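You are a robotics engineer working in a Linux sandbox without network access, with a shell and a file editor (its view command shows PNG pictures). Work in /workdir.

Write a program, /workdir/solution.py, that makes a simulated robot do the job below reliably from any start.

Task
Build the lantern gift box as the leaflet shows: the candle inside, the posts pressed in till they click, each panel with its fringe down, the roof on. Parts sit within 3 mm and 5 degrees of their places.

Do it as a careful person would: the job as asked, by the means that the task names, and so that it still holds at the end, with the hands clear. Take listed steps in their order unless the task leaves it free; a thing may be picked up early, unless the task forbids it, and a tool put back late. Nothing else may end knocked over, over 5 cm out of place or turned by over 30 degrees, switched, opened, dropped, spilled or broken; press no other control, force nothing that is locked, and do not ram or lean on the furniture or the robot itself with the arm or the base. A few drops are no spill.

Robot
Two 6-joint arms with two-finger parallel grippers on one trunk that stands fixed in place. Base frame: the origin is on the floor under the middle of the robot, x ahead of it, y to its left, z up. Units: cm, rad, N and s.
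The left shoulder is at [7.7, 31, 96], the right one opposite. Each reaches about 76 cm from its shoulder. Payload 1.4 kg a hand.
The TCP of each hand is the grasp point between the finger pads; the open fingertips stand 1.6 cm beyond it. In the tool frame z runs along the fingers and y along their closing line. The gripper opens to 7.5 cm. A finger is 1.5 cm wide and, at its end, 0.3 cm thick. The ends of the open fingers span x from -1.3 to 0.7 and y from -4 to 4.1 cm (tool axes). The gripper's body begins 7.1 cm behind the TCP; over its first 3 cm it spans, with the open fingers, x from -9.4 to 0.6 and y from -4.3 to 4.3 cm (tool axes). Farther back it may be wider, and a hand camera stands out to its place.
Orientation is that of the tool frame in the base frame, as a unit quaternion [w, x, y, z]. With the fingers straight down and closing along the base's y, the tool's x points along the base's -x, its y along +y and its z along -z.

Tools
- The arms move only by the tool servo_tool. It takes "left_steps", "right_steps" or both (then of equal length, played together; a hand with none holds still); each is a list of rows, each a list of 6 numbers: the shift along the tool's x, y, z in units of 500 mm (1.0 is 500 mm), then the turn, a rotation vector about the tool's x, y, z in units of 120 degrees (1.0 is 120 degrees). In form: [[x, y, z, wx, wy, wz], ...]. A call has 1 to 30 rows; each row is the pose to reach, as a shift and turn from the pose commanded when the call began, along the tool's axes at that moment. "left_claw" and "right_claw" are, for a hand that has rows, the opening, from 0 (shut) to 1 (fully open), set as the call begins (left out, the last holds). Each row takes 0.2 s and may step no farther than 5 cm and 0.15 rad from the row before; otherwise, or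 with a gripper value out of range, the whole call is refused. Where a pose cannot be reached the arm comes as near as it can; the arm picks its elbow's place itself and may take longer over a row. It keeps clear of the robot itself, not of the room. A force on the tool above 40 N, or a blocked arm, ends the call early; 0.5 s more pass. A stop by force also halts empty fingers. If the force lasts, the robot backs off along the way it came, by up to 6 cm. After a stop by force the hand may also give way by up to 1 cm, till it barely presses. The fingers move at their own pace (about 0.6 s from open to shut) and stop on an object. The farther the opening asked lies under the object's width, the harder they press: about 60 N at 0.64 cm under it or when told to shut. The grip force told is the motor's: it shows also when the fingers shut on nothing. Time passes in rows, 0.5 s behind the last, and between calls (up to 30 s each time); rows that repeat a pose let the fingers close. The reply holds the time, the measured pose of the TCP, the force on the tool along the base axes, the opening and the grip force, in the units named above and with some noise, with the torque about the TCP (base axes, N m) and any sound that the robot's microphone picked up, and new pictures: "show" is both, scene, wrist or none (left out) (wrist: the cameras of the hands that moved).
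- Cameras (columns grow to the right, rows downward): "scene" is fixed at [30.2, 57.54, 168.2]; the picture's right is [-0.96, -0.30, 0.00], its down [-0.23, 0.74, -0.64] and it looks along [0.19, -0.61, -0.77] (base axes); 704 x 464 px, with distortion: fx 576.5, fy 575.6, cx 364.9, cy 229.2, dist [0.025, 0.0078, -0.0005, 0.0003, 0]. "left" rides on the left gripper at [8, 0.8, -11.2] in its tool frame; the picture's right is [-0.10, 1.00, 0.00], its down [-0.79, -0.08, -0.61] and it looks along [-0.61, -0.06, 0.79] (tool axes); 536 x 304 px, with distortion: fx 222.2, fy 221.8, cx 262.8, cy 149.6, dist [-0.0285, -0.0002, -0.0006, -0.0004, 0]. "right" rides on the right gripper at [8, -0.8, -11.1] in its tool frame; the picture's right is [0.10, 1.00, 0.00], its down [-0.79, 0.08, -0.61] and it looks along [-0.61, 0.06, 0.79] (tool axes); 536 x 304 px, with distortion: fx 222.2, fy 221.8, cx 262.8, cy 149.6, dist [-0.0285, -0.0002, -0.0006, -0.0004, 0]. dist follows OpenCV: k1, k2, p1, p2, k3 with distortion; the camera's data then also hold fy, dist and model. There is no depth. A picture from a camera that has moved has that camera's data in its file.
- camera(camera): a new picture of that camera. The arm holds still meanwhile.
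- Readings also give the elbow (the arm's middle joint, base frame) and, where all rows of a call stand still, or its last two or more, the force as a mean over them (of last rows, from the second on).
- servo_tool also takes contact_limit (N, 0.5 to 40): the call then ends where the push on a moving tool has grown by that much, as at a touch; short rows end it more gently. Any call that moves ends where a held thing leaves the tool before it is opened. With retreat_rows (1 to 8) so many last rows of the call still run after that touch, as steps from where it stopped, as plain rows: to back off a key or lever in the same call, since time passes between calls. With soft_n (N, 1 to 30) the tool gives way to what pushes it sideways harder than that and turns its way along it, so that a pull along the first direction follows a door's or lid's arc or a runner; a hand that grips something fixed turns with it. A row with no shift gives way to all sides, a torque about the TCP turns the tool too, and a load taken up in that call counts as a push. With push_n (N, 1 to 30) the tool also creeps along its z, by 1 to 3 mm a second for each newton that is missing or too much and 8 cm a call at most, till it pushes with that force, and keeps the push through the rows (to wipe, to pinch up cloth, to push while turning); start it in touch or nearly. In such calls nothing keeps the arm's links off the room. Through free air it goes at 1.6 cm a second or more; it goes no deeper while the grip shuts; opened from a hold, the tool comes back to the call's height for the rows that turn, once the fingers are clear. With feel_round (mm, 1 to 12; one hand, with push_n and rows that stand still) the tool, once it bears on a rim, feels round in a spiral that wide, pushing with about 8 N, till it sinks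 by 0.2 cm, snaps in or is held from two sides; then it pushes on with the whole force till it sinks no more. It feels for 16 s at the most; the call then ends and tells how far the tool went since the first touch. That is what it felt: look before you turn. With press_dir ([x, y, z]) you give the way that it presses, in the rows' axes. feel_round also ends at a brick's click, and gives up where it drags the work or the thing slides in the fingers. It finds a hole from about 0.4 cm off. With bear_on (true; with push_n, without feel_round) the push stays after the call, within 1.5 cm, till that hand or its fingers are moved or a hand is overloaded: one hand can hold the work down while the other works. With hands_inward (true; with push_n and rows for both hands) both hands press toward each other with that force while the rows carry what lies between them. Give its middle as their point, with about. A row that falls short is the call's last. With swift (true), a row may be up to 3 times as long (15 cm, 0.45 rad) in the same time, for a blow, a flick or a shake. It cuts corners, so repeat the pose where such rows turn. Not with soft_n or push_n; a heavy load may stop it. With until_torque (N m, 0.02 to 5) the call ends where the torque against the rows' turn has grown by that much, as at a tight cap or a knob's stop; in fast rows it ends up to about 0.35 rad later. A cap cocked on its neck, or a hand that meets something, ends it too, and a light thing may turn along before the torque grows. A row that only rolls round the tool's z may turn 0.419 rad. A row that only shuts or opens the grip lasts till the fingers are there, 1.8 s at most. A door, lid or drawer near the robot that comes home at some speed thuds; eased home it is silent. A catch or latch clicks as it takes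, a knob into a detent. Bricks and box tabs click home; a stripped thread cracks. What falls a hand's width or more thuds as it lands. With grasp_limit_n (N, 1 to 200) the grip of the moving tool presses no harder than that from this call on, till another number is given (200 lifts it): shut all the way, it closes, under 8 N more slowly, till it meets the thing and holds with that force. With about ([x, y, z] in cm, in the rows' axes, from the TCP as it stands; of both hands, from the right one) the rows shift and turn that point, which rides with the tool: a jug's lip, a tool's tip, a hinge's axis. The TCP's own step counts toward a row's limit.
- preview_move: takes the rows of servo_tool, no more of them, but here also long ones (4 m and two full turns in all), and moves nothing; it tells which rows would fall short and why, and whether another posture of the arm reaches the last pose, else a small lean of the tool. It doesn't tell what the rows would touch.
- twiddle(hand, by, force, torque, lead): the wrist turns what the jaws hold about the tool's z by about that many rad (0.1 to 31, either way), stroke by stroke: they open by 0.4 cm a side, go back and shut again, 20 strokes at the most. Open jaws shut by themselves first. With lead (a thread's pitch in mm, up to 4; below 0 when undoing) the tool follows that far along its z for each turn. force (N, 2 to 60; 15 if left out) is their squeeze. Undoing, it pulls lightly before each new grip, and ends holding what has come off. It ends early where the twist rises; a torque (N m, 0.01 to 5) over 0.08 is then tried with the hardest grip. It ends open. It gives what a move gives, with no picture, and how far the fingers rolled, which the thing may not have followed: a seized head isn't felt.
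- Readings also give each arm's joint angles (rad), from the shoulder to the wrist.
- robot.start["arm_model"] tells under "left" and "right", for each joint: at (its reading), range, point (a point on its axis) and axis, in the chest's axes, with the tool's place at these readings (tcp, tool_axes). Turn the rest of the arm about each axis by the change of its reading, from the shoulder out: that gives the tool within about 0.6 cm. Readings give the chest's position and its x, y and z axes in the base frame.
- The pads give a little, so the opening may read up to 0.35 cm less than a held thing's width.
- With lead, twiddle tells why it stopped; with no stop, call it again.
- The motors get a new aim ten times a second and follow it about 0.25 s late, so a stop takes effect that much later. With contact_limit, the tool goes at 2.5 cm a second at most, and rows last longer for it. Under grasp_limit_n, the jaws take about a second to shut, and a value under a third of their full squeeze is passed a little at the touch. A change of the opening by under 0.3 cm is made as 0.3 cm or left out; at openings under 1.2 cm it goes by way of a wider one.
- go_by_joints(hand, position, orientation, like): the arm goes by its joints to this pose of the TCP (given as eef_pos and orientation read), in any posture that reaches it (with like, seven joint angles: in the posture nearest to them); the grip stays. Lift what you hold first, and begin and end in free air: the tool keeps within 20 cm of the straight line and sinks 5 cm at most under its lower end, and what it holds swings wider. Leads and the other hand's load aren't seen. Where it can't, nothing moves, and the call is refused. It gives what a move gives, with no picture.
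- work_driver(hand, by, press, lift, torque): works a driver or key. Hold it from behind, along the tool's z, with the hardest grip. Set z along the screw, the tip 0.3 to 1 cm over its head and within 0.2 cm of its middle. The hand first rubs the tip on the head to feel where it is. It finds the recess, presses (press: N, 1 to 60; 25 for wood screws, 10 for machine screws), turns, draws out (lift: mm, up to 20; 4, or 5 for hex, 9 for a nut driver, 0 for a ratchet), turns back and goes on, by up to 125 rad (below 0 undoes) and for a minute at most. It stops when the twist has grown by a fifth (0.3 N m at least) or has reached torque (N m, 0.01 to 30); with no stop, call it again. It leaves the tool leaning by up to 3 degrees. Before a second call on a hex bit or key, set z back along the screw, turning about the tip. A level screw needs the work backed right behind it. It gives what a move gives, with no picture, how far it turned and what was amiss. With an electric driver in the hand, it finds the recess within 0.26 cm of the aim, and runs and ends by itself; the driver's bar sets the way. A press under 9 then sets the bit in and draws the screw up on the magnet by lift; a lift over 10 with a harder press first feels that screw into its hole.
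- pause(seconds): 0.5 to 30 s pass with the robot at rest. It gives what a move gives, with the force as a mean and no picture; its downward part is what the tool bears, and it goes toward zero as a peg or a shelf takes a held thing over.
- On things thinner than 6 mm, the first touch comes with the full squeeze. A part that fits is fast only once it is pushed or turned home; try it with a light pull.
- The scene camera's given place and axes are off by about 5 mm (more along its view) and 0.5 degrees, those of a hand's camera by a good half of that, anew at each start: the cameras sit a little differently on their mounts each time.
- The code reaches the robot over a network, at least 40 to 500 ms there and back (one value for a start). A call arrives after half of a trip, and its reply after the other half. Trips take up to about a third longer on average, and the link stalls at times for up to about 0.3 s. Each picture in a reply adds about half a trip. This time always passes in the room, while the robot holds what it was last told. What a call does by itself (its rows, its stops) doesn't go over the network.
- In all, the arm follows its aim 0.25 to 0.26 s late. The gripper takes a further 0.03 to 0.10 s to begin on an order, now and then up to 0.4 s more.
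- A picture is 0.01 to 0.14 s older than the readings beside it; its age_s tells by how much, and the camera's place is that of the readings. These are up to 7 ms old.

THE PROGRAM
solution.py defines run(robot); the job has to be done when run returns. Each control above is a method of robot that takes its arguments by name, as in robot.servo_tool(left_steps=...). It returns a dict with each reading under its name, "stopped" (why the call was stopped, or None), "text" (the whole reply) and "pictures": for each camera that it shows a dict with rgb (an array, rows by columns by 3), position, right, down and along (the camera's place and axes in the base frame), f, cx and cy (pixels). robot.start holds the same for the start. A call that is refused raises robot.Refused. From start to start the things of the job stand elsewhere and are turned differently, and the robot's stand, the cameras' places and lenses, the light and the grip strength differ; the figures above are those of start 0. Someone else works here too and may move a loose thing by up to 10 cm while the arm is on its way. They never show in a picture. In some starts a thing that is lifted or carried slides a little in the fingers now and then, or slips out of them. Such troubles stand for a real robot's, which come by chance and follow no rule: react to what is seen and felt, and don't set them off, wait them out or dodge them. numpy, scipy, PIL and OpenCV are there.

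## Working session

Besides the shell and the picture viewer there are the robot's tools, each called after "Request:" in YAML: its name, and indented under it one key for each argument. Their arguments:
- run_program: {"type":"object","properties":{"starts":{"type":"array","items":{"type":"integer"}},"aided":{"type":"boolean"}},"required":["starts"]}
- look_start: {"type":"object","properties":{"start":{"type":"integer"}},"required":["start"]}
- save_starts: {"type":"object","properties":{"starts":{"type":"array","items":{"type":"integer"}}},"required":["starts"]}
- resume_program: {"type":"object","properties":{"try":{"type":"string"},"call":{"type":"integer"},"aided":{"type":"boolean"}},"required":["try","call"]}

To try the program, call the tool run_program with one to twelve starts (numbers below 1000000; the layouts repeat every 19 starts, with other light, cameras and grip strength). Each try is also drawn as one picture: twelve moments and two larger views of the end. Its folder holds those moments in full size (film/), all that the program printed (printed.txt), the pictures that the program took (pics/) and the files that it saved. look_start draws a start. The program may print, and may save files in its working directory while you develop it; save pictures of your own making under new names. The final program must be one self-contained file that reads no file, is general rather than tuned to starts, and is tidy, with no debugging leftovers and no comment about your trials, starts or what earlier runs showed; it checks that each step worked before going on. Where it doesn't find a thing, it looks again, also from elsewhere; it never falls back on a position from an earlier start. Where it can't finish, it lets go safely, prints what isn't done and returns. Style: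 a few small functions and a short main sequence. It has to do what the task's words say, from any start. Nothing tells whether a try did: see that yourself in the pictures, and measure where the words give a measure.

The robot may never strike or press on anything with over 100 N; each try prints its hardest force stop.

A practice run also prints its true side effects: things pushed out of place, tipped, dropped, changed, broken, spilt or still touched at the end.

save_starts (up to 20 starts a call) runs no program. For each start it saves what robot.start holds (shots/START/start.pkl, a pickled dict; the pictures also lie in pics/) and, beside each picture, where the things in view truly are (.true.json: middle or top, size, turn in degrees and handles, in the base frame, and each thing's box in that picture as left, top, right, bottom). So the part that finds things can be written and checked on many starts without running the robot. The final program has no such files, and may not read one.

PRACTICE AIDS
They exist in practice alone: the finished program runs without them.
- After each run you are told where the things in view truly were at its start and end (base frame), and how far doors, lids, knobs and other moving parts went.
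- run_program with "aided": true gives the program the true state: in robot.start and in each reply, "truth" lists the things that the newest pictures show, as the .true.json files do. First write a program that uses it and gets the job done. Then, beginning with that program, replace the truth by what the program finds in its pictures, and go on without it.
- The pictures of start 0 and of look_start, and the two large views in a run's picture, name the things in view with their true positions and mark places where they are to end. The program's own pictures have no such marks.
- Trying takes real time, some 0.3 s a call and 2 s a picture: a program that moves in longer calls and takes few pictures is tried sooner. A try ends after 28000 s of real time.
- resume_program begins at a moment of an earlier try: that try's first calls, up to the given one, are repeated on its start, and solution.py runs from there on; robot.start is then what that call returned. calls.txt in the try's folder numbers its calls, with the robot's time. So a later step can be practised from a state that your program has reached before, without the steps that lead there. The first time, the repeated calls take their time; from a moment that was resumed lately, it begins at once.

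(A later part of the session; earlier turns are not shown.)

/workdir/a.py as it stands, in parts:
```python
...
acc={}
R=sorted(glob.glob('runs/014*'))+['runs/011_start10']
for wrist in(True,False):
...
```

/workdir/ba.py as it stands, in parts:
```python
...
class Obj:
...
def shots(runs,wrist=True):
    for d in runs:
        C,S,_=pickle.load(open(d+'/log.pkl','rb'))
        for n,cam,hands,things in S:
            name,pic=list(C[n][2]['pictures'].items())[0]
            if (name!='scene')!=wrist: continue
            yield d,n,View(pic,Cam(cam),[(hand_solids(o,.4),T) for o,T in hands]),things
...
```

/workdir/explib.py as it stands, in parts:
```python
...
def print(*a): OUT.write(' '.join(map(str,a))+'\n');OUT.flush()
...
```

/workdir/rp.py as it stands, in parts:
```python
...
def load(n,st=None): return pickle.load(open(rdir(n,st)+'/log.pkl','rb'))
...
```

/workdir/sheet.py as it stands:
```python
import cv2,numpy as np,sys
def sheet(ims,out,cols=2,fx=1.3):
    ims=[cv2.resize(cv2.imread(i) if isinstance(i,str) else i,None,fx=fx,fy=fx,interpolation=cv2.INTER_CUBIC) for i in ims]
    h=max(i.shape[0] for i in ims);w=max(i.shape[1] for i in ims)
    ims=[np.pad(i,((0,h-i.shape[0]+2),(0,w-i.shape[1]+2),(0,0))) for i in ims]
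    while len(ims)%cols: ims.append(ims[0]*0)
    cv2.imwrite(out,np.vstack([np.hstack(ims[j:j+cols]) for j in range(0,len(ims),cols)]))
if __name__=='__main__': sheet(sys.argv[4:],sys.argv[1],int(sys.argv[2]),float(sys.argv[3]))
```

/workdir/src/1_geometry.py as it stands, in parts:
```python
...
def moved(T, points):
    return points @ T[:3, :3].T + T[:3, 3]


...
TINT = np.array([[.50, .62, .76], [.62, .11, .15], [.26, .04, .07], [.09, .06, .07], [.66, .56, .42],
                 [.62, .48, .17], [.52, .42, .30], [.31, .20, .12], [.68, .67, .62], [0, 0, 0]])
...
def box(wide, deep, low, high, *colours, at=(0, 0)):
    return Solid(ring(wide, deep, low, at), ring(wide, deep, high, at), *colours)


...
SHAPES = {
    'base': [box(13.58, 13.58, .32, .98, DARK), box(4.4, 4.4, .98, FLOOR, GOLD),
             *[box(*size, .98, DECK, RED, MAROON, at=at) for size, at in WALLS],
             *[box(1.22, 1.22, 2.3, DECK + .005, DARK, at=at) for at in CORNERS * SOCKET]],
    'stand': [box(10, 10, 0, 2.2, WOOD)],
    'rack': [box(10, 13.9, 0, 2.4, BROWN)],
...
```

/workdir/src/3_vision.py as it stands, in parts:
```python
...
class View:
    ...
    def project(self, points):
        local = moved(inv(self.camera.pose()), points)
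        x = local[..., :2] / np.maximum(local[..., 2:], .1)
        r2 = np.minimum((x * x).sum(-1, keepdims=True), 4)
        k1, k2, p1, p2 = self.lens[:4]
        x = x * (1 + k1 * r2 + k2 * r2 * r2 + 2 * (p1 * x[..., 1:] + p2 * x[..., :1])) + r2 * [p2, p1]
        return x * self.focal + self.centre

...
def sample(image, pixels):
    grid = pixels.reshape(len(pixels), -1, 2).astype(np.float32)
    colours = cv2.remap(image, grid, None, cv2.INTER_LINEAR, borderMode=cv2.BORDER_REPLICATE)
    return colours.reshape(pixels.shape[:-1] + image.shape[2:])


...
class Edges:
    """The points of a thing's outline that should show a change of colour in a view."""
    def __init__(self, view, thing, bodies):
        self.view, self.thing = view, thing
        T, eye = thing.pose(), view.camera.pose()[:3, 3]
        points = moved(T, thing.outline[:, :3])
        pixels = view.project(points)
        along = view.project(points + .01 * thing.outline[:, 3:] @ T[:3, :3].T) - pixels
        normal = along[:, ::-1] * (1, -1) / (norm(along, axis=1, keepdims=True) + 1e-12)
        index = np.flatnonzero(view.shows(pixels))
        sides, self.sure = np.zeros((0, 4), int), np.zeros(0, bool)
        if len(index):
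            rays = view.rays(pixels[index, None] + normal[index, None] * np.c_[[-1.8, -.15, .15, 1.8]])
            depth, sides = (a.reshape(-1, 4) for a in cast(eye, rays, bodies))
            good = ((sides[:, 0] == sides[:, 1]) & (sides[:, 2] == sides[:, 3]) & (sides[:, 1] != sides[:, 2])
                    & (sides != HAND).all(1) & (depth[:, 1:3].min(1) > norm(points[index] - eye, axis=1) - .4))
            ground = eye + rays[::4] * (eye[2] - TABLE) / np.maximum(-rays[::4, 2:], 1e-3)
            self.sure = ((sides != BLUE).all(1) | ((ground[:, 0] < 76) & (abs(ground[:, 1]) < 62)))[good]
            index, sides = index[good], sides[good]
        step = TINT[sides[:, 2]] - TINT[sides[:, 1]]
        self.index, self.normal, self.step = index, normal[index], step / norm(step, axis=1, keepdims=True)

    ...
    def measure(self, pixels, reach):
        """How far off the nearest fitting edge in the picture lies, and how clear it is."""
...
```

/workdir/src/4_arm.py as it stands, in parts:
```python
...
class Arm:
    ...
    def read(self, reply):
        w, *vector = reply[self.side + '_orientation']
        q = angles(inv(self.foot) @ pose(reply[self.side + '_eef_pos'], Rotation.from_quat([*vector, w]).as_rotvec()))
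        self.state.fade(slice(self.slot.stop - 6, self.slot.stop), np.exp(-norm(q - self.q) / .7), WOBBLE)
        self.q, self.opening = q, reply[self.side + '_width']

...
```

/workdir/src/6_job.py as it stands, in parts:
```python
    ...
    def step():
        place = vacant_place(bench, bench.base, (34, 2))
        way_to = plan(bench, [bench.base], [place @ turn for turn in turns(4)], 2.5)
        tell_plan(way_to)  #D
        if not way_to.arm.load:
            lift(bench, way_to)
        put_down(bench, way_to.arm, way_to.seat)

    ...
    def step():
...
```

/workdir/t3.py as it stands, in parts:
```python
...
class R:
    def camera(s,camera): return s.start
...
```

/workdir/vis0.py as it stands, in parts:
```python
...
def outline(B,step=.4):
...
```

```bash
cd /workdir && ls runs; ls runs/015_start28 | head -30; grep -v "^  look\|^  settle" runs/015_start28/out.txt | cut -c1-200 | head -120
```

```text
002_start0
003_start0
004_start0
004_start10
004_start3
005_start0
006_start4
007_start0
008_start10
008_start3
009_start10
010_start0
010_start10
010_start4
011_start10
012_start10
013_start10
014_start11
014_start6
014_start7
014_start8
015_start19
015_start22
015_start28
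015_start32
calls.txt
film
film.png
log.pkl
o003.jpg
o005.jpg
o007.jpg
o009.jpg
o012.jpg
o014.jpg
o016.jpg
o021.jpg
o023.jpg
o025.jpg
o027.jpg
o031.jpg
o039.jpg
o045.jpg
o047.jpg
o049.jpg
o052.jpg
o054.jpg
o056.jpg
o060.jpg
o062.jpg
o065.jpg
o068.jpg
o071.jpg
o074.jpg
o076.jpg
PLAN 16 t43 base left 0.76 lean 50 [63.75  6.36] [34.5  1.5]
  took base 4.07 [ 0.52  0.34 -0.25 -0.55  2.11  0.98]
PLAN 39 t97 candle right 0.35 lean 20 [52.19 -3.14] [34.75  1.14]
  took candle 3.94 [ 0.07 -0.01  0.12 -0.42  0.21 -0.27]
  hover [ 0.07  0.03  1.41  0.38 -0.28  0.24]
  down [ 0.03 -0.02  0.73  0.27 -0.27  0.16]
  end [ 0.04 -0.08  0.79  0.21 -0.19  0.16] 0.80 0.09
  hover [ 0.   -0.03  1.46 -0.04  0.16  0.23]
  down [-0.05 -0.07  0.25  0.08  0.15  0.24]
  end [-0.04 -0.09  0.29  0.04  0.14  0.28] 0.29 0.10
  left at [ 0.09 -0.02  0.01 -0.08  0.    0.01] 0.72
SHIFT stand [0 0 0]
PLAN 71 t169 post right 0.09 lean 15 [ 50.13 -15.48] [39.31  5.97]
  took post 1.73 [ 0.06  0.11  0.05 -0.24  0.3   0.18]
  hover [ 0.07  0.03  2.05  0.22 -0.13  0.46]
  down [-0.04  0.01  0.86  0.04 -0.23  0.03]
   ! 88 None {'heard': 'snap'}
  press 12 [-0.06 -0.05  0.05  0.22 -0.23 -0.1 ] True
  end [-0.08 -0.    0.08  0.21 -0.17  0.03] 0.09 0.08
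  left at [-0.03 -0.01  0.01 -0.11  0.01  0.05] 0.75
PLAN 92 t207 post right 0.11 lean 15 [ 54.15 -22.29] [30.14  5.92]
  took post 1.73 [ 0.11  0.06  0.07  0.1   0.27 -0.08]
  hover [0.05 0.05 2.04 0.13 0.08 0.11]
  down [-0.    0.08  0.69  0.13 -0.08  0.13]
   ! 113 None {'heard': 'snap'}
  press 12 [-0.01  0.05  0.09 -0.12 -0.17  0.07] True
  end [ 0.    0.09  0.1  -0.06 -0.08  0.1 ] 0.10 0.09
  left at [-0.01  0.04  0.04  0.11  0.09  0.06] 0.97
PLAN 117 t258 post right 0.09 lean 15 [ 48.7  -20.98] [39.39 -3.3 ]
  took post 1.73 [ 0.15 -0.01  0.04  0.24  0.31  0.15]
  hover [-0.    0.09  1.99 -0.08  0.07  0.28]
  down [ 0.05 -0.21  1.34 -0.19 -0.04  0.29]
   ! 133 None {'the right tool went since the first touch': [-0.16, 0.18, 0.0]}
  felt [ 0.35 -0.01  1.34 -2.34  1.22 -0.17] False
  end [ 0.1  -0.21  1.44 -2.64  1.41 -0.54] 1.50 0.22
  hover [-0.02 -0.02  2.15 -0.09 -0.47  0.17]
  down [-0.05 -0.14  1.45 -0.09 -0.47  0.16]
   ! 149 None {'the right tool went since the first touch': [-0.16, 0.16, -0.01]}
  felt [ 0.25  0.06  1.37 -2.01  0.86  0.15] False
  end [-0.01 -0.13  1.47 -2.27  1.04 -0.11] 1.53 0.13
  hover [ 0.08  0.25  2.08  0.21 -0.   -0.06]
  down [ 0.2   0.15  1.46 -0.02 -0.07  0.29]
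   ! 161 stopped in row 3 (right hand): it sank and bears again, or is held from two sides; the commanded pose is now the measured one {'the right tool went since the first touch': [-0.09, -0.2, -1.18
  felt [ 0.07  0.17  0.34 -1.39 -0.09  0.26] False
  press 12 [-0.31 -0.3   1.47 -1.75  0.2   0.56] False
  end [-0.15 -0.24  1.5  -2.03  0.48  0.51] 1.54 0.25
  hover [ 0.04 -0.05  1.94  0.16 -0.03 -0.05]
  down [ 0.05 -0.12  1.42  0.16 -0.03 -0.05]
   ! 174 None {'the right tool went since the first touch': [-0.15, 0.17, 0.0]}
  felt [ 0.29  0.05  1.37 -1.75  1.29 -0.17] False
  end [ 0.06 -0.13  1.48 -2.06  1.47 -0.31] 1.53 0.14
  hover [ 0.06 -0.07  1.82  0.14 -0.   -0.01]
  down [ 0.04 -0.19  1.48  0.02 -0.1   0.11]
   ! 188 None {'the right tool went since the first touch': [-0.16, 0.15, 0.0]}
  felt [ 0.32  0.    1.42 -2.02  1.1  -0.12] False
  end [ 0.11 -0.19  1.49 -2.2   1.17 -0.46] 1.54 0.20
  hover [-0.17 -0.08  2.07 -0.2   0.08 -0.37]
  down [-0.17 -0.12  1.49  0.14 -0.2   0.02]
   ! 198 None {'the right tool went since the first touch': [-0.18, 0.15, 0.0]}
  felt [ 0.08  0.08  1.45 -2.13  1.18  0.22] False
  end [-0.16 -0.13  1.49 -2.33  1.37 -0.09] 1.55 0.17
  hover [ 0.07  0.17  1.93 -0.1   0.32 -0.01]
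  down [ 0.04  0.04  0.9   0.11 -0.19  0.41]
  press 12 [ 0.02  0.05  0.25  0.91 -0.22  1.  ] False
  press 20 [ 0.01  0.09  0.24  1.36 -0.3   1.25] False
  press 28 [ 0.01  0.06  0.26  1.58 -0.52  1.29] False
   ! 210 None {'heard': 'snap'}
  press 36 [-0.01  0.24  0.12  2.5   0.03  1.21] True
  end [-0.    0.22  0.1   2.46  0.02  0.97] 0.14 0.24
  left at [0.02 0.   0.   0.08 0.04 0.06] 0.98
PLAN 214 t530 post right 0.19 lean 20 [ 55.45 -17.15] [30.59 -3.63]
  took post 1.73 [-0.1  -0.06 -0.48 -0.05 -0.54 -0.09]
  hover [-0.05  0.01  2.01 -0.07  0.41 -0.05]
  down [ 0.05 -0.03  0.76 -0.17 -0.28  0.17]
  press 12 [ 0.05 -0.08  0.19 -0.17 -0.56  0.39] False
   ! 246 None {'heard': 'snap'}
  press 20 [ 0.14 -0.06  0.06  0.24 -0.41  0.76] True
  end [ 0.05  0.06  0.07  0.24 -0.42  0.76] 0.08 0.07
  left at [-0.01  0.02  0.02 -0.01  0.24  0.06] 0.98
SHIFT rack [0 0 0]
PLAN 250 t602 panel left 0.18 lean 10 [39.06 18.53] [34.97  5.69]
  took panel 0.22 [ 0.03  0.04 -0.01  0.04 -0.09 -0.01]
  hover [-0.03  0.09 10.61  0.13 -0.16  0.17]
  down [-0.17  0.14  9.66  0.58  0.86  0.02]
  end [-0.18  0.13  9.67  0.63  0.88  0.13] 9.74 0.18
  hover [ 0.01 -0.02 10.6  -0.14  0.14 -0.29]
  down [-0.12  0.12  9.64  0.46  0.83 -0.11]
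  end [-0.19  0.11  9.68  0.37  0.97 -0.16] 9.75 0.19
  hover [ 0.1  -0.03 10.61 -0.02 -0.29  0.01]
  down [ 0.17  0.05  8.48  0.12 -0.2   0.1 ]
  end [ 0.03  0.06 -0.05 -0.07 -0.13 -0.13] -0.04 0.07
  left at [ 0.   -0.    0.    0.02  0.   -0.13] 0.94
PLAN 297 t706 panel left 0.17 lean 10 [42.63 17.67] [30.49  0.86]
  took panel 0.22 [ 0.06  0.06 -0.02  0.1   0.07 -0.1 ]
  hover [-0.1   0.8  10.7   3.79  0.4   2.39]
  down [-0.06  0.82  9.82  1.06  0.71  1.03]
  end [0.02 0.83 9.77 1.21 0.82 2.4 ] 9.83 1.00
TROUBLE out of reach
TROUBLE out of reach
TROUBLE out of reach
TROUBLE out of reach
Traceback (most recent call last):
  File "solution.py", line 1050, in run
    build(bench)
    ~~~~~^^^^^^^
  File "solution.py", line 1043, in build
    unload(bench, bench.rack, [turn @ pose((0, SOCKET, DECK)) for turn in turns(4)])
    ~~~~~~^^^^^^^^^^^^^^^^^^^^^^^^^^^^^^^^^^^^^^^^^^^^^^^^^^^^^^^^^^^^^^^^^^^^^^^^^^
  File "solution.py", line 1028, in unload
    install(bench, others or [handle], seat)
    ~~~~~~~^^^^^^^^^^^^^^^^^^^^^^^^^^^^^^^^^
  File "solution.py", line 1012, in install
    persist(bench, step, bench.base, *parts)
    ~~~~~~~^^^^^^^^^^^^^^^^^^^^^^^^^^^^^^^^^
  File "solution.py", line 962, in persist
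    return step()
  File "solution.py", line 1010, in step
    set_in(bench, way_to.arm, way_to.seat)
    ~~~~~~^^^^^^^^^^^^^^^^^^^^^^^^^^^^^^^^
  File "solution.py", line 925, in set_in
```

```bash
cd /workdir && cat replay.py rp.py ba.py crop.py e_full.py e.py; cat show.sh
```

```text
# replay.py folder : runs the current solution.py on the logged replies of that try, in /tmp/rp
import sys,os,pickle,runpy
C=pickle.load(open(f'/workdir/runs/{sys.argv[1]}/log.pkl','rb'))[0]
class End(BaseException):pass
class R:
    start=C[0][2];i=0
    class Refused(Exception):pass
    def __getattr__(s,n):
        def f(**k):
            s.i+=1
            if s.i>=len(C) or C[s.i][0]!=n or set(k)!=set(C[s.i][1]):print('diverged/ended at',s.i,n,list(k));raise End
            return C[s.i][2]
        return f
os.makedirs('/tmp/rp',exist_ok=True);os.system('rm -f /tmp/rp/*');os.chdir('/tmp/rp')
try: runpy.run_path('/workdir/solution.py')['run'](R())
except End: pass
import glob,pickle,sys
for f in sorted(glob.glob('/workdir/src/*.py')): exec(open(f).read())
np.set_printoptions(precision=2,suppress=True,linewidth=200)
from sheet import sheet
def rdir(n,st=None): return sorted(glob.glob(f'/workdir/runs/{n:03d}_start'+('*' if st is None else str(st))))[0]
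def load(n,st=None): return pickle.load(open(rdir(n,st)+'/log.pkl','rb'))
def tool(r,s):
    w,*v=r[s+'_orientation'];return pose(r[s+'_eef_pos'],Rotation.from_quat([*v,w]).as_rotvec())
def lags(C,s):
    foot=pose((6,30 if s=='left' else -30,96));T=tool(C[0][2],s)
    for i,(n,k,r) in enumerate(C):
        if s+'_steps' in k:
            T=T@pose(*(np.array(k[s+'_steps'][-1])*ROW_UNITS).reshape(2,3));q=angles(inv(foot)@tool(r,s));c=angles(inv(foot)@T)
            print(i,len(k[s+'_steps']),'q',(q*1000).round(),'lag',((c-q)*1000).round(),r[s+'_ft_force'])
# shape bundle adjustment: free pose per picture, shared dimensions
exec(open('rp.py').read())
class Cam:
    def __init__(s,T): s.T=T
    def pose(s): return s.T
class Obj:
    def __init__(s,solids,T): s.T=T;s.set(solids)
    def set(s,solids): s.solids=solids;s.outline=np.vstack([x.outline for x in solids])
    def pose(s): return s.T
def shots(runs,wrist=True):
    for d in runs:
        C,S,_=pickle.load(open(d+'/log.pkl','rb'))
        for n,cam,hands,things in S:
            name,pic=list(C[n][2]['pictures'].items())[0]
            if (name!='scene')!=wrist: continue
            yield d,n,View(pic,Cam(cam),[(hand_solids(o,.4),T) for o,T in hands]),things
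def adjust(data,shape,p,free_,prior=(3,3,3,.3,.3,.3),rounds=6,minpts=60):
    # data: list of (view, others, T)
    p=dict(p);objs=[Obj(shape(**p),T.copy()) for v,o,T in data];acc=[np.zeros(6) for _ in data];W0=np.diag(1/np.square(prior))
    for it in range(rounds):
        base=shape(**p);O=np.vstack([s.outline for s in base])[:,:3];D=[]
        for k in free_:
            for eps in(1e-5,-1e-5):
                o=np.vstack([s.outline for s in shape(**{**p,k:p[k]+eps})])[:,:3]
                if o.shape==O.shape: D.append((o-O)/eps);break
        D=np.array(D);H=np.eye(len(free_))*10;g=np.zeros(len(free_));keep=[];hits=[]
        for (v,others,_),ob,a in zip(data,objs,acc):
            ob.set(base);e=Edges(v,ob,v.blinds+others+[(base,ob.T)])
            if len(e.index)<minpts: keep.append(None);continue
            P=O[e.index];u=v.project(moved(ob.T,P));reach=4 if it<2 else 2.5;off,cl=e.measure(u,reach)
            S=np.stack([((v.project(moved(ob.T,P+1e-3*x))-u)*e.normal).sum(1)*1e3 for x in np.eye(3)],1)
            A=np.c_[S,np.cross(P,S)];B=np.einsum('ni,kni->nk',S,D[:,e.index]);w=cl/(1+(off/(.3*reach))**2)*e.sure
            AA=inv(A.T*w@A+W0);AB=A.T*w@B;ga=A.T*w@off-W0@a
            H+=B.T*w@B-AB.T@AA@AB;g+=B.T*w@off-AB.T@AA@ga;keep.append((AA,AB,ga));hits.append(((abs(off)<.7)&(cl>.3))[e.sure].mean() if e.sure.any() else 0)
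        d=np.linalg.solve(H,g) if it else g*0
        for k,x in zip(free_,d): p[k]+=x
        for ob,k,a in zip(objs,keep,acc):
            if k: x=k[0]@(k[2]-k[1]@d);ob.T=ob.T@pose(x[:3],x[3:]);a+=x
    print(len(hits),'hit %.3f'%np.mean(hits),{k:round(float(p[k]),3) for k in free_},'sd',np.sqrt(np.diag(inv(H))).round(3))
    return p,objs
def gather(runs,kind,near=35,test=lambda t:True,step=1):
    out=[]
    for d,n,v,things in list(shots(runs))[::step]:
        for i,t in enumerate(things):
            T=t[1]
            if t[0]==kind and test(t) and norm(T[:3,3]-v.camera.T[:3,3])<near and v.shows(v.project(T[:3,3])):
                out.append((v,[(SHAPES[o[0]],o[1]) for j,o in enumerate(things) if j!=i],T));v.tag=(d,n)
    return out
def draw(v,others,ob,fx=3,pad=25):
    e=Edges(v,ob,v.blinds+others+[(ob.solids,ob.T)]);u=v.project(moved(ob.T,ob.outline[e.index,:3]));off,cl=e.measure(u,2)
    im=cv2.resize(np.clip(v.image[...,::-1]**.7*255,0,255).astype(np.uint8),None,fx=fx,fy=fx,interpolation=cv2.INTER_CUBIC)
    for a,ok in zip(u,(abs(off)<.7)&(cl>.3)): cv2.circle(im,tuple((((a+.5)*fx-.5)*16).astype(int)),13,(0,255,0) if ok else(255,0,255),-1,cv2.LINE_AA,4)
    lo=np.maximum(u.min(0)-pad,0).astype(int)*fx;hi=(u.max(0)+pad).astype(int)*fx
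    return np.ascontiguousarray(im[lo[1]:hi[1],lo[0]:hi[0]][::-1,::-1])
# crop.py folder n1 n2 ... [box x0 y0 x1 y1] [fx f] : sheet of overlays, upright
import sys,cv2,glob,numpy as np
from sheet import sheet
a=sys.argv[1:];d=sorted(glob.glob('runs/*'+a[0]))[-1] if not a[0].startswith('/') else a[0];box=None;fx=1;cols=2
if 'box' in a: i=a.index('box');box=list(map(int,a[i+1:i+5]));del a[i:i+5]
if 'fx' in a: i=a.index('fx');fx=float(a[i+1]);del a[i:i+2]
if 'cols' in a: i=a.index('cols');cols=int(a[i+1]);del a[i:i+2]
ims=[]
for n in a[1:]:
    im=cv2.imread(f'{d}/o{int(n):03d}.jpg')
    if im.shape[0]==456: im=im[::-1,::-1]
    if box: im=im[box[1]:box[3],box[0]:box[2]]
    im=np.ascontiguousarray(im);cv2.putText(im,n,(3,14),0,.5,(0,255,255),1);ims.append(im)
sheet(ims,'v/a.png',cols,fx)

def run(robot):
    b=Bench(robot);place_by_truth(b);L,R=b.arms
    for a in b.arms: b.park(a)
    b.look()
    for a in b.arms:
        s=np.sign(a.foot[1,3])
        for x,y,h,th in((30,30,-.3,.35),(32,16,-.9,.3),(36,12,.1,.4)):
            b.travel(a,pose((x,y*s,98))@pointing(h*s,th));b.look(a)
        b.park(a)
    last=None
    def go(parts,seats):
        nonlocal last
        p=plan(b,parts,seats);say('PLAN',p.part.kind,p.arm.side,p.cost,np.degrees(np.arccos(-p.grasp[2,2])),p.part.pose()[:2,3],p.seat[:2,3])
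        if last and last is not p.arm:b.park(last)
        last=p.arm;return p
    p=go([b.base],[pose((35,0,74))]);a=p.arm;take(b,a,p.part,p.grasp);b.look(a)
    b.travel(a,raised(p.seat@inv(a.held()),2.5));a.settle(raised(p.seat@inv(a.held()),1),.3);a.line(raised(p.seat@inv(a.held()),-1));T=b.base.pose()
    let_go(b,a,None,pose((*T[:2,3],74),Z*yaw(T)),flat(.4,.04));b.look(a)
    def fill(parts,seats):
        parts=list(parts)
        for s in seats:
            p=go(parts,[b.base.pose()@s]);seat=inv(b.base.pose())@p.seat;parts.remove(p.part)
            take(b,p.arm,p.part,p.grasp);set_in(b,p.arm,seat)
    fill([b.candle],[pose(FLOOR*Z)])
    fill(b.posts,sorted([pose((*c*SOCKET,DECK)) for c in CORNERS],key=lambda s:-norm((b.base.pose()@s-R.foot)[:2,3])))
    fill(b.panels,[t@pose((0,SOCKET,DECK)) for t in turns(4)])
    fill([b.roof],[pose((DECK+POST-RIM)*Z)])
    b.park(last);b.look()
    for a in b.arms:
        s=np.sign(a.foot[1,3]);b.travel(a,pose((30,15*s,95))@pointing(-1.2*s,.35));b.look(a);b.park(a)
def run(robot):
    b=Bench(robot);place_by_truth(b);L,R=b.arms;rng=np.random.default_rng(1)
    for a in b.arms: b.park(a)
    b.look()
    seats=sorted([pose((*c*SOCKET,DECK)) for c in CORNERS],key=lambda s:norm((b.base.pose()@s)[:2,3]))
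    p=plan(b,b.posts,[b.base.pose()@s for s in seats]);a=p.arm;seat=inv(b.base.pose())@p.seat;part=p.part
    say('PLAN',a.side,p.cost,np.degrees(np.arccos(-p.grasp[2,2])),part.pose()[:2,3],p.seat[:2,3],'heading in seat',p.grasp[:3,0])
    s=np.sign(a.foot[1,3])
    for x,y,h,th in((30,30,-.3,.35),(32,16,-.9,.3),(36,12,.1,.4)):
        b.travel(a,pose((x,y*s,98))@pointing(h*s,th));b.look(a)
    take(b,a,part,p.grasp)
    tool=lambda x,y,h:b.base.pose()@seat@pose((x,y,h))@inv(a.held())
    rel=lambda:twist(inv(b.base.pose()@seat)@part.pose())*[1,1,1,57,57,57]
    b.travel(a,tool(0,0,3.4));b.look(a)
    b.align(a,lambda:tool(0,0,2),.1)
    for i in range(20):
        t=rng.random()*6.28;r=.08+.1*rng.random();x,y=r*np.cos(t),r*np.sin(t)
        a.settle(tool(x,y,2),.15)
        a.line(tool(x,y,1.0),step=.4);s=rel();B=b.base.pose()
        mode=i%5
        if s[2]>1.15:
            if mode<4:
                fv,fl=((12,2),(12,3.5),(8,1.5),(14,0))[mode]
                a.push([(0,0,-fv/2),(0,0,-fv),(0,0,-fv)]+[(fl*np.cos(t),fl*np.sin(t),-fv) for t in np.arange(9)*np.pi/4]+[(0,0,-fv)])
            else:
                d=-a.pose()[2,:3];r=b.robot.servo_tool(**{a.side+'_steps':[[0]*6]*3},push_n=10,feel_round=12,press_dir=d.tolist());a.read(r);a.command=a.q+a.lag;a.heard=r['text']
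            e=rel();b.look(a)
            say('ROCK',mode,s[:3],'->',e,'seen',rel(),'base moved',twist(inv(B)@b.base.pose())[[0,1,5]],'snap' in a.heard)
            if 'snap' in a.heard: break
        else: say('IN',s[:3])
        a.line(raised(a.pose(),2.6-rel()[2]));b.look(a)
#!/bin/bash
# last run's out.txt
cat $(ls -d /workdir/runs/*start${1:-*} | tail -1)/out.txt
```

```bash
cd /workdir && awk '/^PLAN 297/{f=1} f' runs/015_start28/out.txt | cut -c1-170 | head -50; awk '/^PLAN/{p=$0} /panel/{f=1} f' runs/015_start32/out.txt | cut -c1-170 | head -90
```

```text
PLAN 297 t706 panel left 0.17 lean 10 [42.63 17.67] [30.49  0.86]
  look 300 l ba0.76 st0.90 ra0.93
  settle 301 x1 0.15
  look 302 l ba0.76 st0.90 ra0.90 ro0.95
  settle 303 x1 0.18
  look 304 l ba0.84 st0.81 ra0.91 ro0.92
  look 306 l ba0.84 st0.94 ra0.92
  took panel 0.22 [ 0.06  0.06 -0.02  0.1   0.07 -0.1 ]
  look 309 l ba0.80 st0.96 ra0.92 ro0.92 pa0.96 held [-0.01  0.    0.01  0.06 -0.35  0.07]
  look 311 l ba0.87 st0.94 ro0.82 held [-0.01  0.    0.01  0.06 -0.35  0.07]
  settle 314 x3 0.13
  look 315 l ba0.85 st0.98 ro0.92 pa0.54 held [ 0.28  0.04 -0.16  3.31  2.91 -0.44]
  settle 318 x3 0.07
  look 319 l ba0.81 st0.95 ro0.92 pa0.85 held [ 0.71  0.08 -0.49  0.84 -6.98  0.85]
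  settle 322 x3 0.14
  look 323 l ba0.84 st0.92 ro0.77 pa0.59 held [ 1.32  0.06 -0.62  2.93 -9.57 -0.74]
  settle 326 x3 0.33
  look 327 l ba0.82 st0.94 ro0.75 pa0.54 held [  1.13   0.07  -0.8    5.86 -10.25  -3.36]
  hover [-0.1   0.8  10.7   3.79  0.4   2.39]
  down [-0.06  0.82  9.82  1.06  0.71  1.03]
  look 329 l ba0.79 st0.93 ro0.72 held [  1.13   0.07  -0.8    5.87 -10.27  -3.36]
  end [0.02 0.83 9.77 1.21 0.82 2.4 ] 9.83 1.00
  settle 333 x3 0.12
  look 334 l ba0.52 st0.91 ro0.80 pa0.46 held [ 1.07 -0.   -0.53  5.88 -9.09 -6.37]
  settle 336 x2 0.08
  look 337 l st0.82 ro0.67 pa0.84 held [ -0.85  -0.05   0.79   5.88 -14.69  -6.32]
  settle 340 x3 1.02
  look 341 l ba0.71 st0.98 ro0.66 pa0.76 held [ -1.11   0.02   1.12   3.98 -23.81  -4.  ]
TROUBLE out of reach
  look 343 l ba0.75 st0.99 ro0.77 pa0.53 held [ -1.11   0.02   0.94   4.01 -23.95  -3.81]
  look 345 l ba0.84 st0.96 ro0.81 pa0.82 held [ -0.91   0.05   0.71   3.33 -20.08  -3.41]
TROUBLE out of reach
  look 347 l ba0.86 st0.95 ro0.81 pa0.81 held [ -0.86   0.05   0.63   3.36 -20.04  -3.2 ]
  look 349 l ba0.90 st0.97 ro0.84 pa0.45 held [ -0.84   0.04   0.6    3.41 -20.31  -3.12]
TROUBLE out of reach
  look 351 l ba0.80 st0.97 ro0.77 pa0.86 held [ -0.82   0.03   0.59   3.46 -20.54  -2.99]
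  look 353 l ba0.87 st0.92 ro0.86 held [ -0.83   0.03   0.59   3.46 -20.54  -2.99]
TROUBLE out of reach
  look 355 l ba0.80 st0.97 ro0.84 pa0.86 held [ -0.81   0.03   0.58   3.48 -20.71  -2.94]
Traceback (most recent call last):
  File "solution.py", line 1050, in run
    build(bench)
    ~~~~~^^^^^^^
  File "solution.py", line 1043, in build
    unload(bench, bench.rack, [turn @ pose((0, SOCKET, DECK)) for turn in turns(4)])
    ~~~~~~^^^^^^^^^^^^^^^^^^^^^^^^^^^^^^^^^^^^^^^^^^^^^^^^^^^^^^^^^^^^^^^^^^^^^^^^^^
  File "solution.py", line 1028, in unload
    install(bench, others or [handle], seat)
    ~~~~~~~^^^^^^^^^^^^^^^^^^^^^^^^^^^^^^^^^
  File "solution.py", line 1012, in install
PLAN 214 t435 panel left 0.17 lean 10 [40.95 26.18] [34.72  6.08]
  look 219 l ra0.92
  settle 221 x2 0.16
  look 222 l ra0.95
  look 224 l ra0.93
  took panel 0.20 [-0.15  0.07 -0.11  0.15  0.11  0.11]
  look 227 l ra0.95 pa1.00 held [ 0.01 -0.01 -0.01 -0.08 -0.02 -0.23]
  look 229 l ba0.91 st0.98 ra0.95 ro0.79 pa1.00 held [ 0.02 -0.01 -0.02 -0.09 -0.09 -0.23]
  settle 232 x3 0.08
  look 233 l ba0.92 st1.00 ra0.97 ro0.77 pa1.00 held [ 0.02 -0.01 -0.02 -0.09 -0.08 -0.22]
  hover [ 0.09 -0.02 10.69 -0.23  0.06 -0.23]
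  down [-0.03 -0.09  8.55 -0.26  0.08 -0.11]
  look 236 l ba0.90 ra0.97 ro0.57 held [ 0.02 -0.01 -0.02 -0.09 -0.08 -0.22]
  end [ 0.08 -0.05 -0.05  0.   -0.47  0.01] -0.01 0.08
  look 239 l ba0.90 ra0.97 ro0.86
  left at [ 0.   -0.02  0.01  0.21 -0.01 -0.21] 0.83
PLAN 239 t484 panel left 0.16 lean 10 [44.18 24.47] [30.03  1.57]
  look 242 l ra0.95
  settle 243 x1 0.14
  look 244 l ra0.95
  look 246 l ra0.94
  took panel 0.20 [-0.04  0.12  0.05  0.05 -0.04  0.05]
  look 249 l ra0.97 pa0.98 held [-0.01 -0.   -0.01 -0.02 -0.02 -0.15]
  look 252 l ba0.89 st0.88 ro0.84 pa0.75 held [ 0.07  0.    0.07  2.72  4.48 -1.26]
  settle 254 x2 0.11
  look 255 l ba0.93 st0.99 ro0.80 pa0.88 held [ 0.48  0.09  0.28  0.71 -4.35 -0.36]
  settle 256 x1 0.09
  look 257 l ba0.88 st0.85 ro0.83 held [ 0.47  0.09  0.28  0.69 -4.35 -0.36]
  settle 258 x1 0.11
  look 259 l ba0.87 st0.82 ro0.85 pa0.59 held [ 0.88  0.11  0.09  1.7  -1.94 -1.31]
  settle 262 x3 0.10
  look 263 l ba0.88 st1.00 ro0.82 held [ 0.88  0.11  0.09  1.7  -1.95 -1.31]
  hover [ 0.06  0.05 10.65  0.01  0.    0.05]
  down [ 0.03  0.06  9.5   0.38 -0.57  0.22]
   ! 265 stopped in row 8 (left hand): the force on the tool passed its limit at 48 N (the readings are from after the stop); the commanded pose is now the measured one {
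   ! 266 None {'stops so far': '1, the hardest at 48 N'}
  look 266 l ba0.85 st1.00 ro0.81 pa0.80 held [ 0.76  0.1  -0.07  0.9  -7.02  0.35]
  end [  2.98   0.02   9.48   3.63 -12.43  -0.37] 10.37 3.08
   ! 267 None {'stops so far': '1, the hardest at 48 N'}
   ! 268 None {'stops so far': '1, the hardest at 48 N'}
   ! 269 None {'stops so far': '1, the hardest at 48 N'}
   ! 270 None {'stops so far': '1, the hardest at 48 N'}
  settle 270 x3 0.05
   ! 271 None {'stops so far': '1, the hardest at 48 N'}
  look 271 l ba0.87 st0.92 ro0.82 pa0.60 held [ 0.78  0.05 -0.44  5.69 -2.22 -2.2 ]
   ! 272 None {'stops so far': '1, the hardest at 48 N'}
  settle 272 x1 0.10
   ! 273 None {'stops so far': '1, the hardest at 48 N'}
  look 273 l ba0.85 st1.00 ro0.83 pa0.77 held [  0.85   0.08   0.15   3.56 -19.43   0.53]
   ! 274 None {'stops so far': '1, the hardest at 48 N'}
   ! 275 None {'stops so far': '1, the hardest at 48 N'}
   ! 276 None {'stops so far': '1, the hardest at 48 N'}
  settle 276 x3 0.15
   ! 277 None {'stops so far': '1, the hardest at 48 N'}
  look 277 l ba0.84 st0.97 ro0.80 pa0.80 held [  0.61   0.05   0.06   3.2  -18.22   0.34]
   ! 278 None {'stops so far': '1, the hardest at 48 N'}
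   ! 279 None {'stops so far': '1, the hardest at 48 N'}
   ! 280 None {'stops so far': '1, the hardest at 48 N'}
  settle 280 x3 0.08
   ! 281 None {'stops so far': '1, the hardest at 48 N'}
  look 281 l ba0.83 st0.92 ro0.82 pa0.90 held [ 0.95  0.06 -0.38  1.57 -9.29  1.58]
  hover [-1.52  0.33 11.12  1.68  9.08 -0.98]
   ! 282 None {'stops so far': '1, the hardest at 48 N'}
  down [-0.36  0.06  9.33  0.89  0.95 -0.02]
   ! 283 stopped in row 8 (left hand): the force on the tool passed its limit at 40 N (the readings are from after the stop); the commanded pose is now the measured one {
   ! 284 None {'stops so far': '2, the hardest at 48 N'}
  look 284 l ba0.71 st0.89 ro0.86 pa1.00 held [ 0.96  0.02 -0.8   2.21 -0.83  1.78]
  end [-0.18 -0.03  8.66  3.36  5.79 -1.25] 9.08 0.21
   ! 285 None {'stops so far': '2, the hardest at 48 N'}
   ! 286 None {'stops so far': '2, the hardest at 48 N'}
   ! 287 None {'stops so far': '2, the hardest at 48 N'}
   ! 288 None {'stops so far': '2, the hardest at 48 N'}
  settle 288 x3 0.21
   ! 289 None {'stops so far': '2, the hardest at 48 N'}
  look 289 l ba0.88 st0.89 ro0.80 pa0.44 held [ 1.16  0.03 -1.37  1.76  1.8   1.94]
   ! 290 None {'stops so far': '2, the hardest at 48 N'}
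   ! 291 None {'stops so far': '2, the hardest at 48 N'}
   ! 292 None {'stops so far': '2, the hardest at 48 N'}
  settle 292 x3 0.13
   ! 293 None {'stops so far': '2, the hardest at 48 N'}
  look 293 l ba0.93 st0.99 ro0.80 held [ 1.17  0.03 -1.37  1.76  1.81  1.94]
  hover [-0.08 -0.12 10.87 -0.15  0.03 -0.15]
   ! 294 None {'stops so far': '2, the hardest at 48 N'}
  down [-0.21 -0.25  9.62  0.52 -0.06  0.31]
   ! 295 None {'stops so far': '2, the hardest at 48 N'}
  look 295 l ba0.89 st1.00 ro0.79 pa0.49 held [ 1.2   0.03 -1.55  1.82  1.96  2.18]
  end [-0.29 -0.22  9.81  0.52  0.16 -0.02] 9.82 0.29
   ! 296 None {'stops so far': '2, the hardest at 48 N'}
   ! 297 None {'stops so far': '2, the hardest at 48 N'}
   ! 298 None {'stops so far': '2, the hardest at 48 N'}
```

```bash
cd /workdir && cat > raw.py <<'E'
# raw.py folder n... : raw pictures, upright
import sys,pickle,cv2,glob,numpy as np
from sheet import sheet
a=sys.argv[1:];d=sorted(glob.glob('runs/*'+a[0]))[-1];box=None;fx=1;cols=2
if 'box' in a: i=a.index('box');box=list(map(int,a[i+1:i+5]));del a[i:i+5]
if 'fx' in a: i=a.index('fx');fx=float(a[i+1]);del a[i:i+2]
if 'cols' in a: i=a.index('cols');cols=int(a[i+1]);del a[i:i+2]
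C=pickle.load(open(d+'/log.pkl','rb'))[0];ims=[]
for n in a[1:]:
    name,p=list(C[int(n)][2]['pictures'].items())[0];im=p['rgb'][...,::-1]
    if name!='scene': im=im[::-1,::-1]
    if box: im=im[box[1]:box[3],box[0]:box[2]]
    im=cv2.resize(np.ascontiguousarray(im),None,fx=fx,fy=fx,interpolation=cv2.INTER_CUBIC);cv2.putText(im,n,(3,14),0,.5,(0,255,255),1);ims.append(im)
sheet(ims,'v/a.png',cols,1)
E
python3 raw.py 015_start32 249 252 255 263 227 233 box 150 60 400 304 cols 3 fx 1.6
```

```text
(no output)
```

View /workdir/v/a.png

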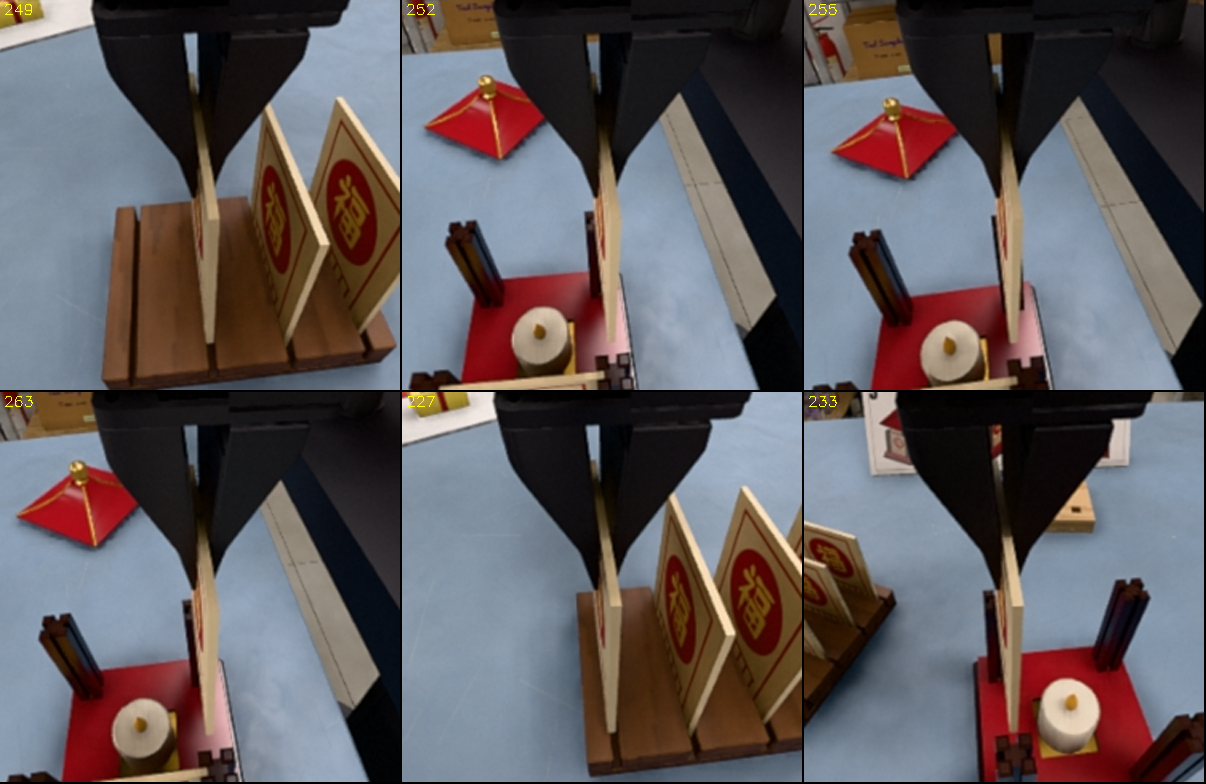

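```bash
cd /workdir && ls runs/015_start28/film runs/015_start32/film | head -30; python3 - <<'E'
import cv2,glob
from sheet import sheet
ims=[]
for s in (28,32):
    F=sorted(glob.glob(f'runs/015_start{s}/film/*'))
    for f in [F[i] for i in (3,5,8,10)]:
        im=cv2.imread(f);print(f,im.shape);ims.append(im)
sheet(ims,'v/a.png',4,.5)
E
```

```text
runs/015_start28/film:
00_0s.png
01_20s.png
02_62s.png
03_91s.png
04_138s.png
05_175s.png
06_247s.png
07_321s.png
08_472s.png
09_585s.png
10_766s.png
11_826s.png

runs/015_start32/film:
00_0s.png
01_35s.png
02_76s.png
03_129s.png
04_183s.png
05_278s.png
06_397s.png
07_549s.png
08_713s.png
09_880s.png
10_1030s.png
11_1139s.png
runs/015_start28/film/03_91s.png (400, 640, 3)
runs/015_start28/film/05_175s.png (400, 640, 3)
runs/015_start28/film/08_472s.png (400, 640, 3)
runs/015_start28/film/10_766s.png (400, 640, 3)
runs/015_start32/film/03_129s.png (400, 640, 3)
runs/015_start32/film/05_278s.png (400, 640, 3)
runs/015_start32/film/08_713s.png (400, 640, 3)
runs/015_start32/film/10_1030s.png (400, 640, 3)
```

View /workdir/v/a.png

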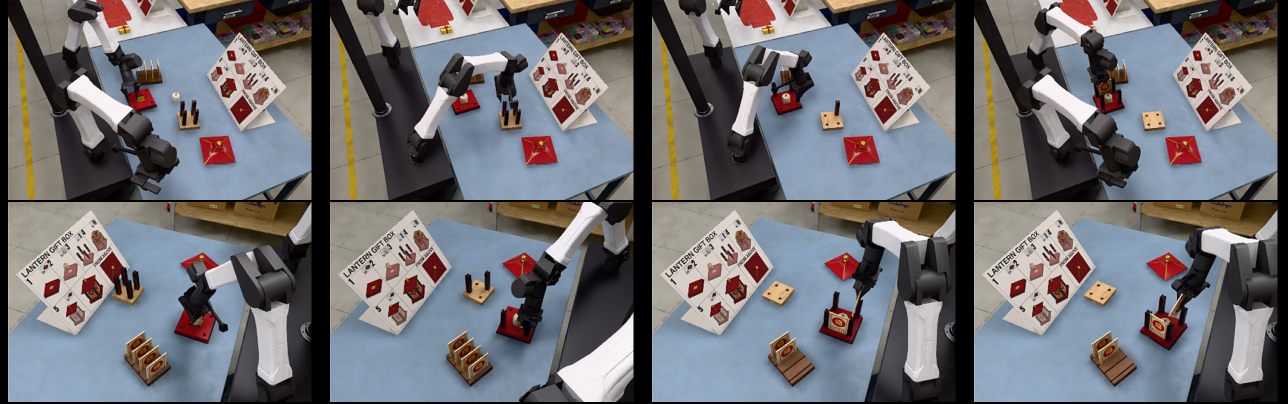

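```bash
cd /workdir && cp -r src src_015 && cat > t5.py <<'E'
exec(open('ba.py').read())
import collections
def feat(c,wb,o):
    l=np.log(np.maximum(c,0)+o);m=l.mean(-1,keepdims=True);return l-(1-wb)*m
def measure2(e,pixels,reach,step,img,lo,span):
    def profile(image, offsets):
        line = pixels[:, None] + e.normal[:, None] * offsets[..., None]
        return sum(sample(image, line + k * e.normal[:, None, ::-1] * (1, -1)) for k in (-1, 0, 1)) / 3
    offsets = np.arange(-reach - 1.5, reach + 1.6, .5)
    colours = profile(img, offsets)
    change = colours[:, 4:] - colours[:, :-4]
    rise = np.maximum((change * step[:, None]).sum(2), 0) ** 2 / (norm(change, axis=2) + 1e-6)
    peaks = rise[:, 1:-1] * (rise[:, 1:-1] >= rise[:, :-2]) * (rise[:, 1:-1] > rise[:, 2:])
    best = (np.sqrt(peaks) * np.exp(-(offsets[3:-3] / reach) ** 2)).argmax(1)
    off, clear = offsets[3:-3][best], np.clip((peaks[np.arange(len(best)), best] - lo) / span, 0, 1)
    offsets = np.arange(-3.5, 3.6, .5)
    around = offsets - np.c_[[-.5, 0, .5]]
    for _ in range(2):
        change = around * np.exp(-around ** 2 / 1.3) @ profile(e.view.linear, off[:, None] + offsets)
        left, middle, right = (change * change[:, 1:2]).sum(2).T
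        off = off + np.clip((right - left) / 4 / np.maximum(2 * middle - left - right, 1e-9), -.6, .6)
    return off, clear
src=open('src/3_vision.py').read().replace("        self.index, self.normal, self.step =","        self.sides=sides\n        self.index, self.normal, self.step =");exec(src)
runs=sorted(glob.glob('runs/015*')+glob.glob('runs/014*'))
V=[(1,.1,.07,.18),(.4,.1,.05,.13),(.4,.2,.04,.1),(.25,.2,.03,.09),(.6,.3,.035,.09)]
res=collections.defaultdict(list);rng=np.random.default_rng(0)
for i,(d,n,v,things) in enumerate(shots(runs)):
    if i%4 or n>300: continue
    bodies=v.blinds+[(SHAPES[t[0]],t[1]) for t in things];F=[feat(v.image,wb,o).astype(np.float32) for wb,o,_,_ in V]
    for t in things:
        ob=Obj(SHAPES[t[0]],t[1]);e=Edges(v,ob,bodies)
        if e.sure.sum()<15 or norm(t[1][:3,3]-v.camera.T[:3,3])>35: continue
        u=v.project(moved(ob.T,ob.outline[e.index,:3]));row=[]
        sh=rng.choice([-1,1],len(u))[:,None]*e.normal*rng.uniform(2.5,6,(len(u),1))
        h=lambda r:((abs(r[0])<1)&(r[1]>.3))[e.sure].mean()
        row+=[h(e.measure(u,2)),h(e.measure(u+sh,2))]
        for (wb,o,lo,span),f in zip(V,F):
            s=feat(TINT[e.sides[:,2]],wb,o)-feat(TINT[e.sides[:,1]],wb,o);s/=norm(s,axis=1,keepdims=True)
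            row+=[h(measure2(e,u,2,s,f,lo,span)),h(measure2(e,u+sh,2,s,f,lo,span))]
        res[t[0]+('H' if t[3] else '')].append(row)
for k,r in sorted(res.items()):
    r=np.array(r);print(f'{k:8s}{len(r):4d}',' | '.join(f'{r[:,j].mean():.2f} {np.percentile(r[:,j],10):.2f} f{r[:,j+1].mean():.2f}' for j in range(0,r.shape[1],2)))
E
time python3 t5.py
```

```text
base      80 0.88 0.76 f0.04 | 0.87 0.75 f0.04 | 0.83 0.60 f0.02 | 0.83 0.61 f0.02 | 0.81 0.58 f0.03 | 0.90 0.74 f0.03
baseH      3 0.90 0.83 f0.03 | 0.89 0.83 f0.06 | 0.81 0.65 f0.03 | 0.81 0.62 f0.03 | 0.79 0.56 f0.04 | 0.90 0.82 f0.03
candle    46 0.77 0.54 f0.06 | 0.78 0.53 f0.06 | 0.83 0.62 f0.02 | 0.83 0.62 f0.02 | 0.84 0.60 f0.01 | 0.82 0.60 f0.04
candleH   24 0.58 0.49 f0.07 | 0.67 0.59 f0.11 | 0.66 0.54 f0.06 | 0.64 0.54 f0.05 | 0.59 0.42 f0.03 | 0.67 0.56 f0.07
panel     58 0.92 0.86 f0.08 | 0.89 0.78 f0.08 | 0.90 0.84 f0.07 | 0.91 0.84 f0.07 | 0.90 0.81 f0.08 | 0.91 0.85 f0.07
panelH     7 0.67 0.23 f0.10 | 0.65 0.19 f0.09 | 0.66 0.23 f0.04 | 0.66 0.23 f0.05 | 0.65 0.23 f0.05 | 0.67 0.23 f0.05
post     104 0.93 0.85 f0.06 | 0.93 0.85 f0.08 | 0.88 0.72 f0.06 | 0.89 0.76 f0.05 | 0.87 0.72 f0.04 | 0.93 0.85 f0.06
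postH     40 0.89 0.83 f0.02 | 0.90 0.85 f0.04 | 0.83 0.62 f0.02 | 0.85 0.69 f0.01 | 0.83 0.63 f0.01 | 0.89 0.83 f0.01
rack      46 0.97 0.91 f0.13 | 0.96 0.91 f0.09 | 0.97 0.92 f0.02 | 0.97 0.93 f0.02 | 0.97 0.92 f0.02 | 0.97 0.92 f0.02
roof       7 0.86 0.73 f0.03 | 0.88 0.78 f0.05 | 0.92 0.83 f0.03 | 0.93 0.85 f0.03 | 0.93 0.84 f0.02 | 0.93 0.85 f0.03
stand     32 0.79 0.51 f0.01 | 0.63 0.34 f0.02 | 0.91 0.84 f0.01 | 0.91 0.84 f0.00 | 0.89 0.73 f0.01 | 0.93 0.86 f0.01
real	0m21.571s
user	0m21.335s
sys	0m0.372s
```

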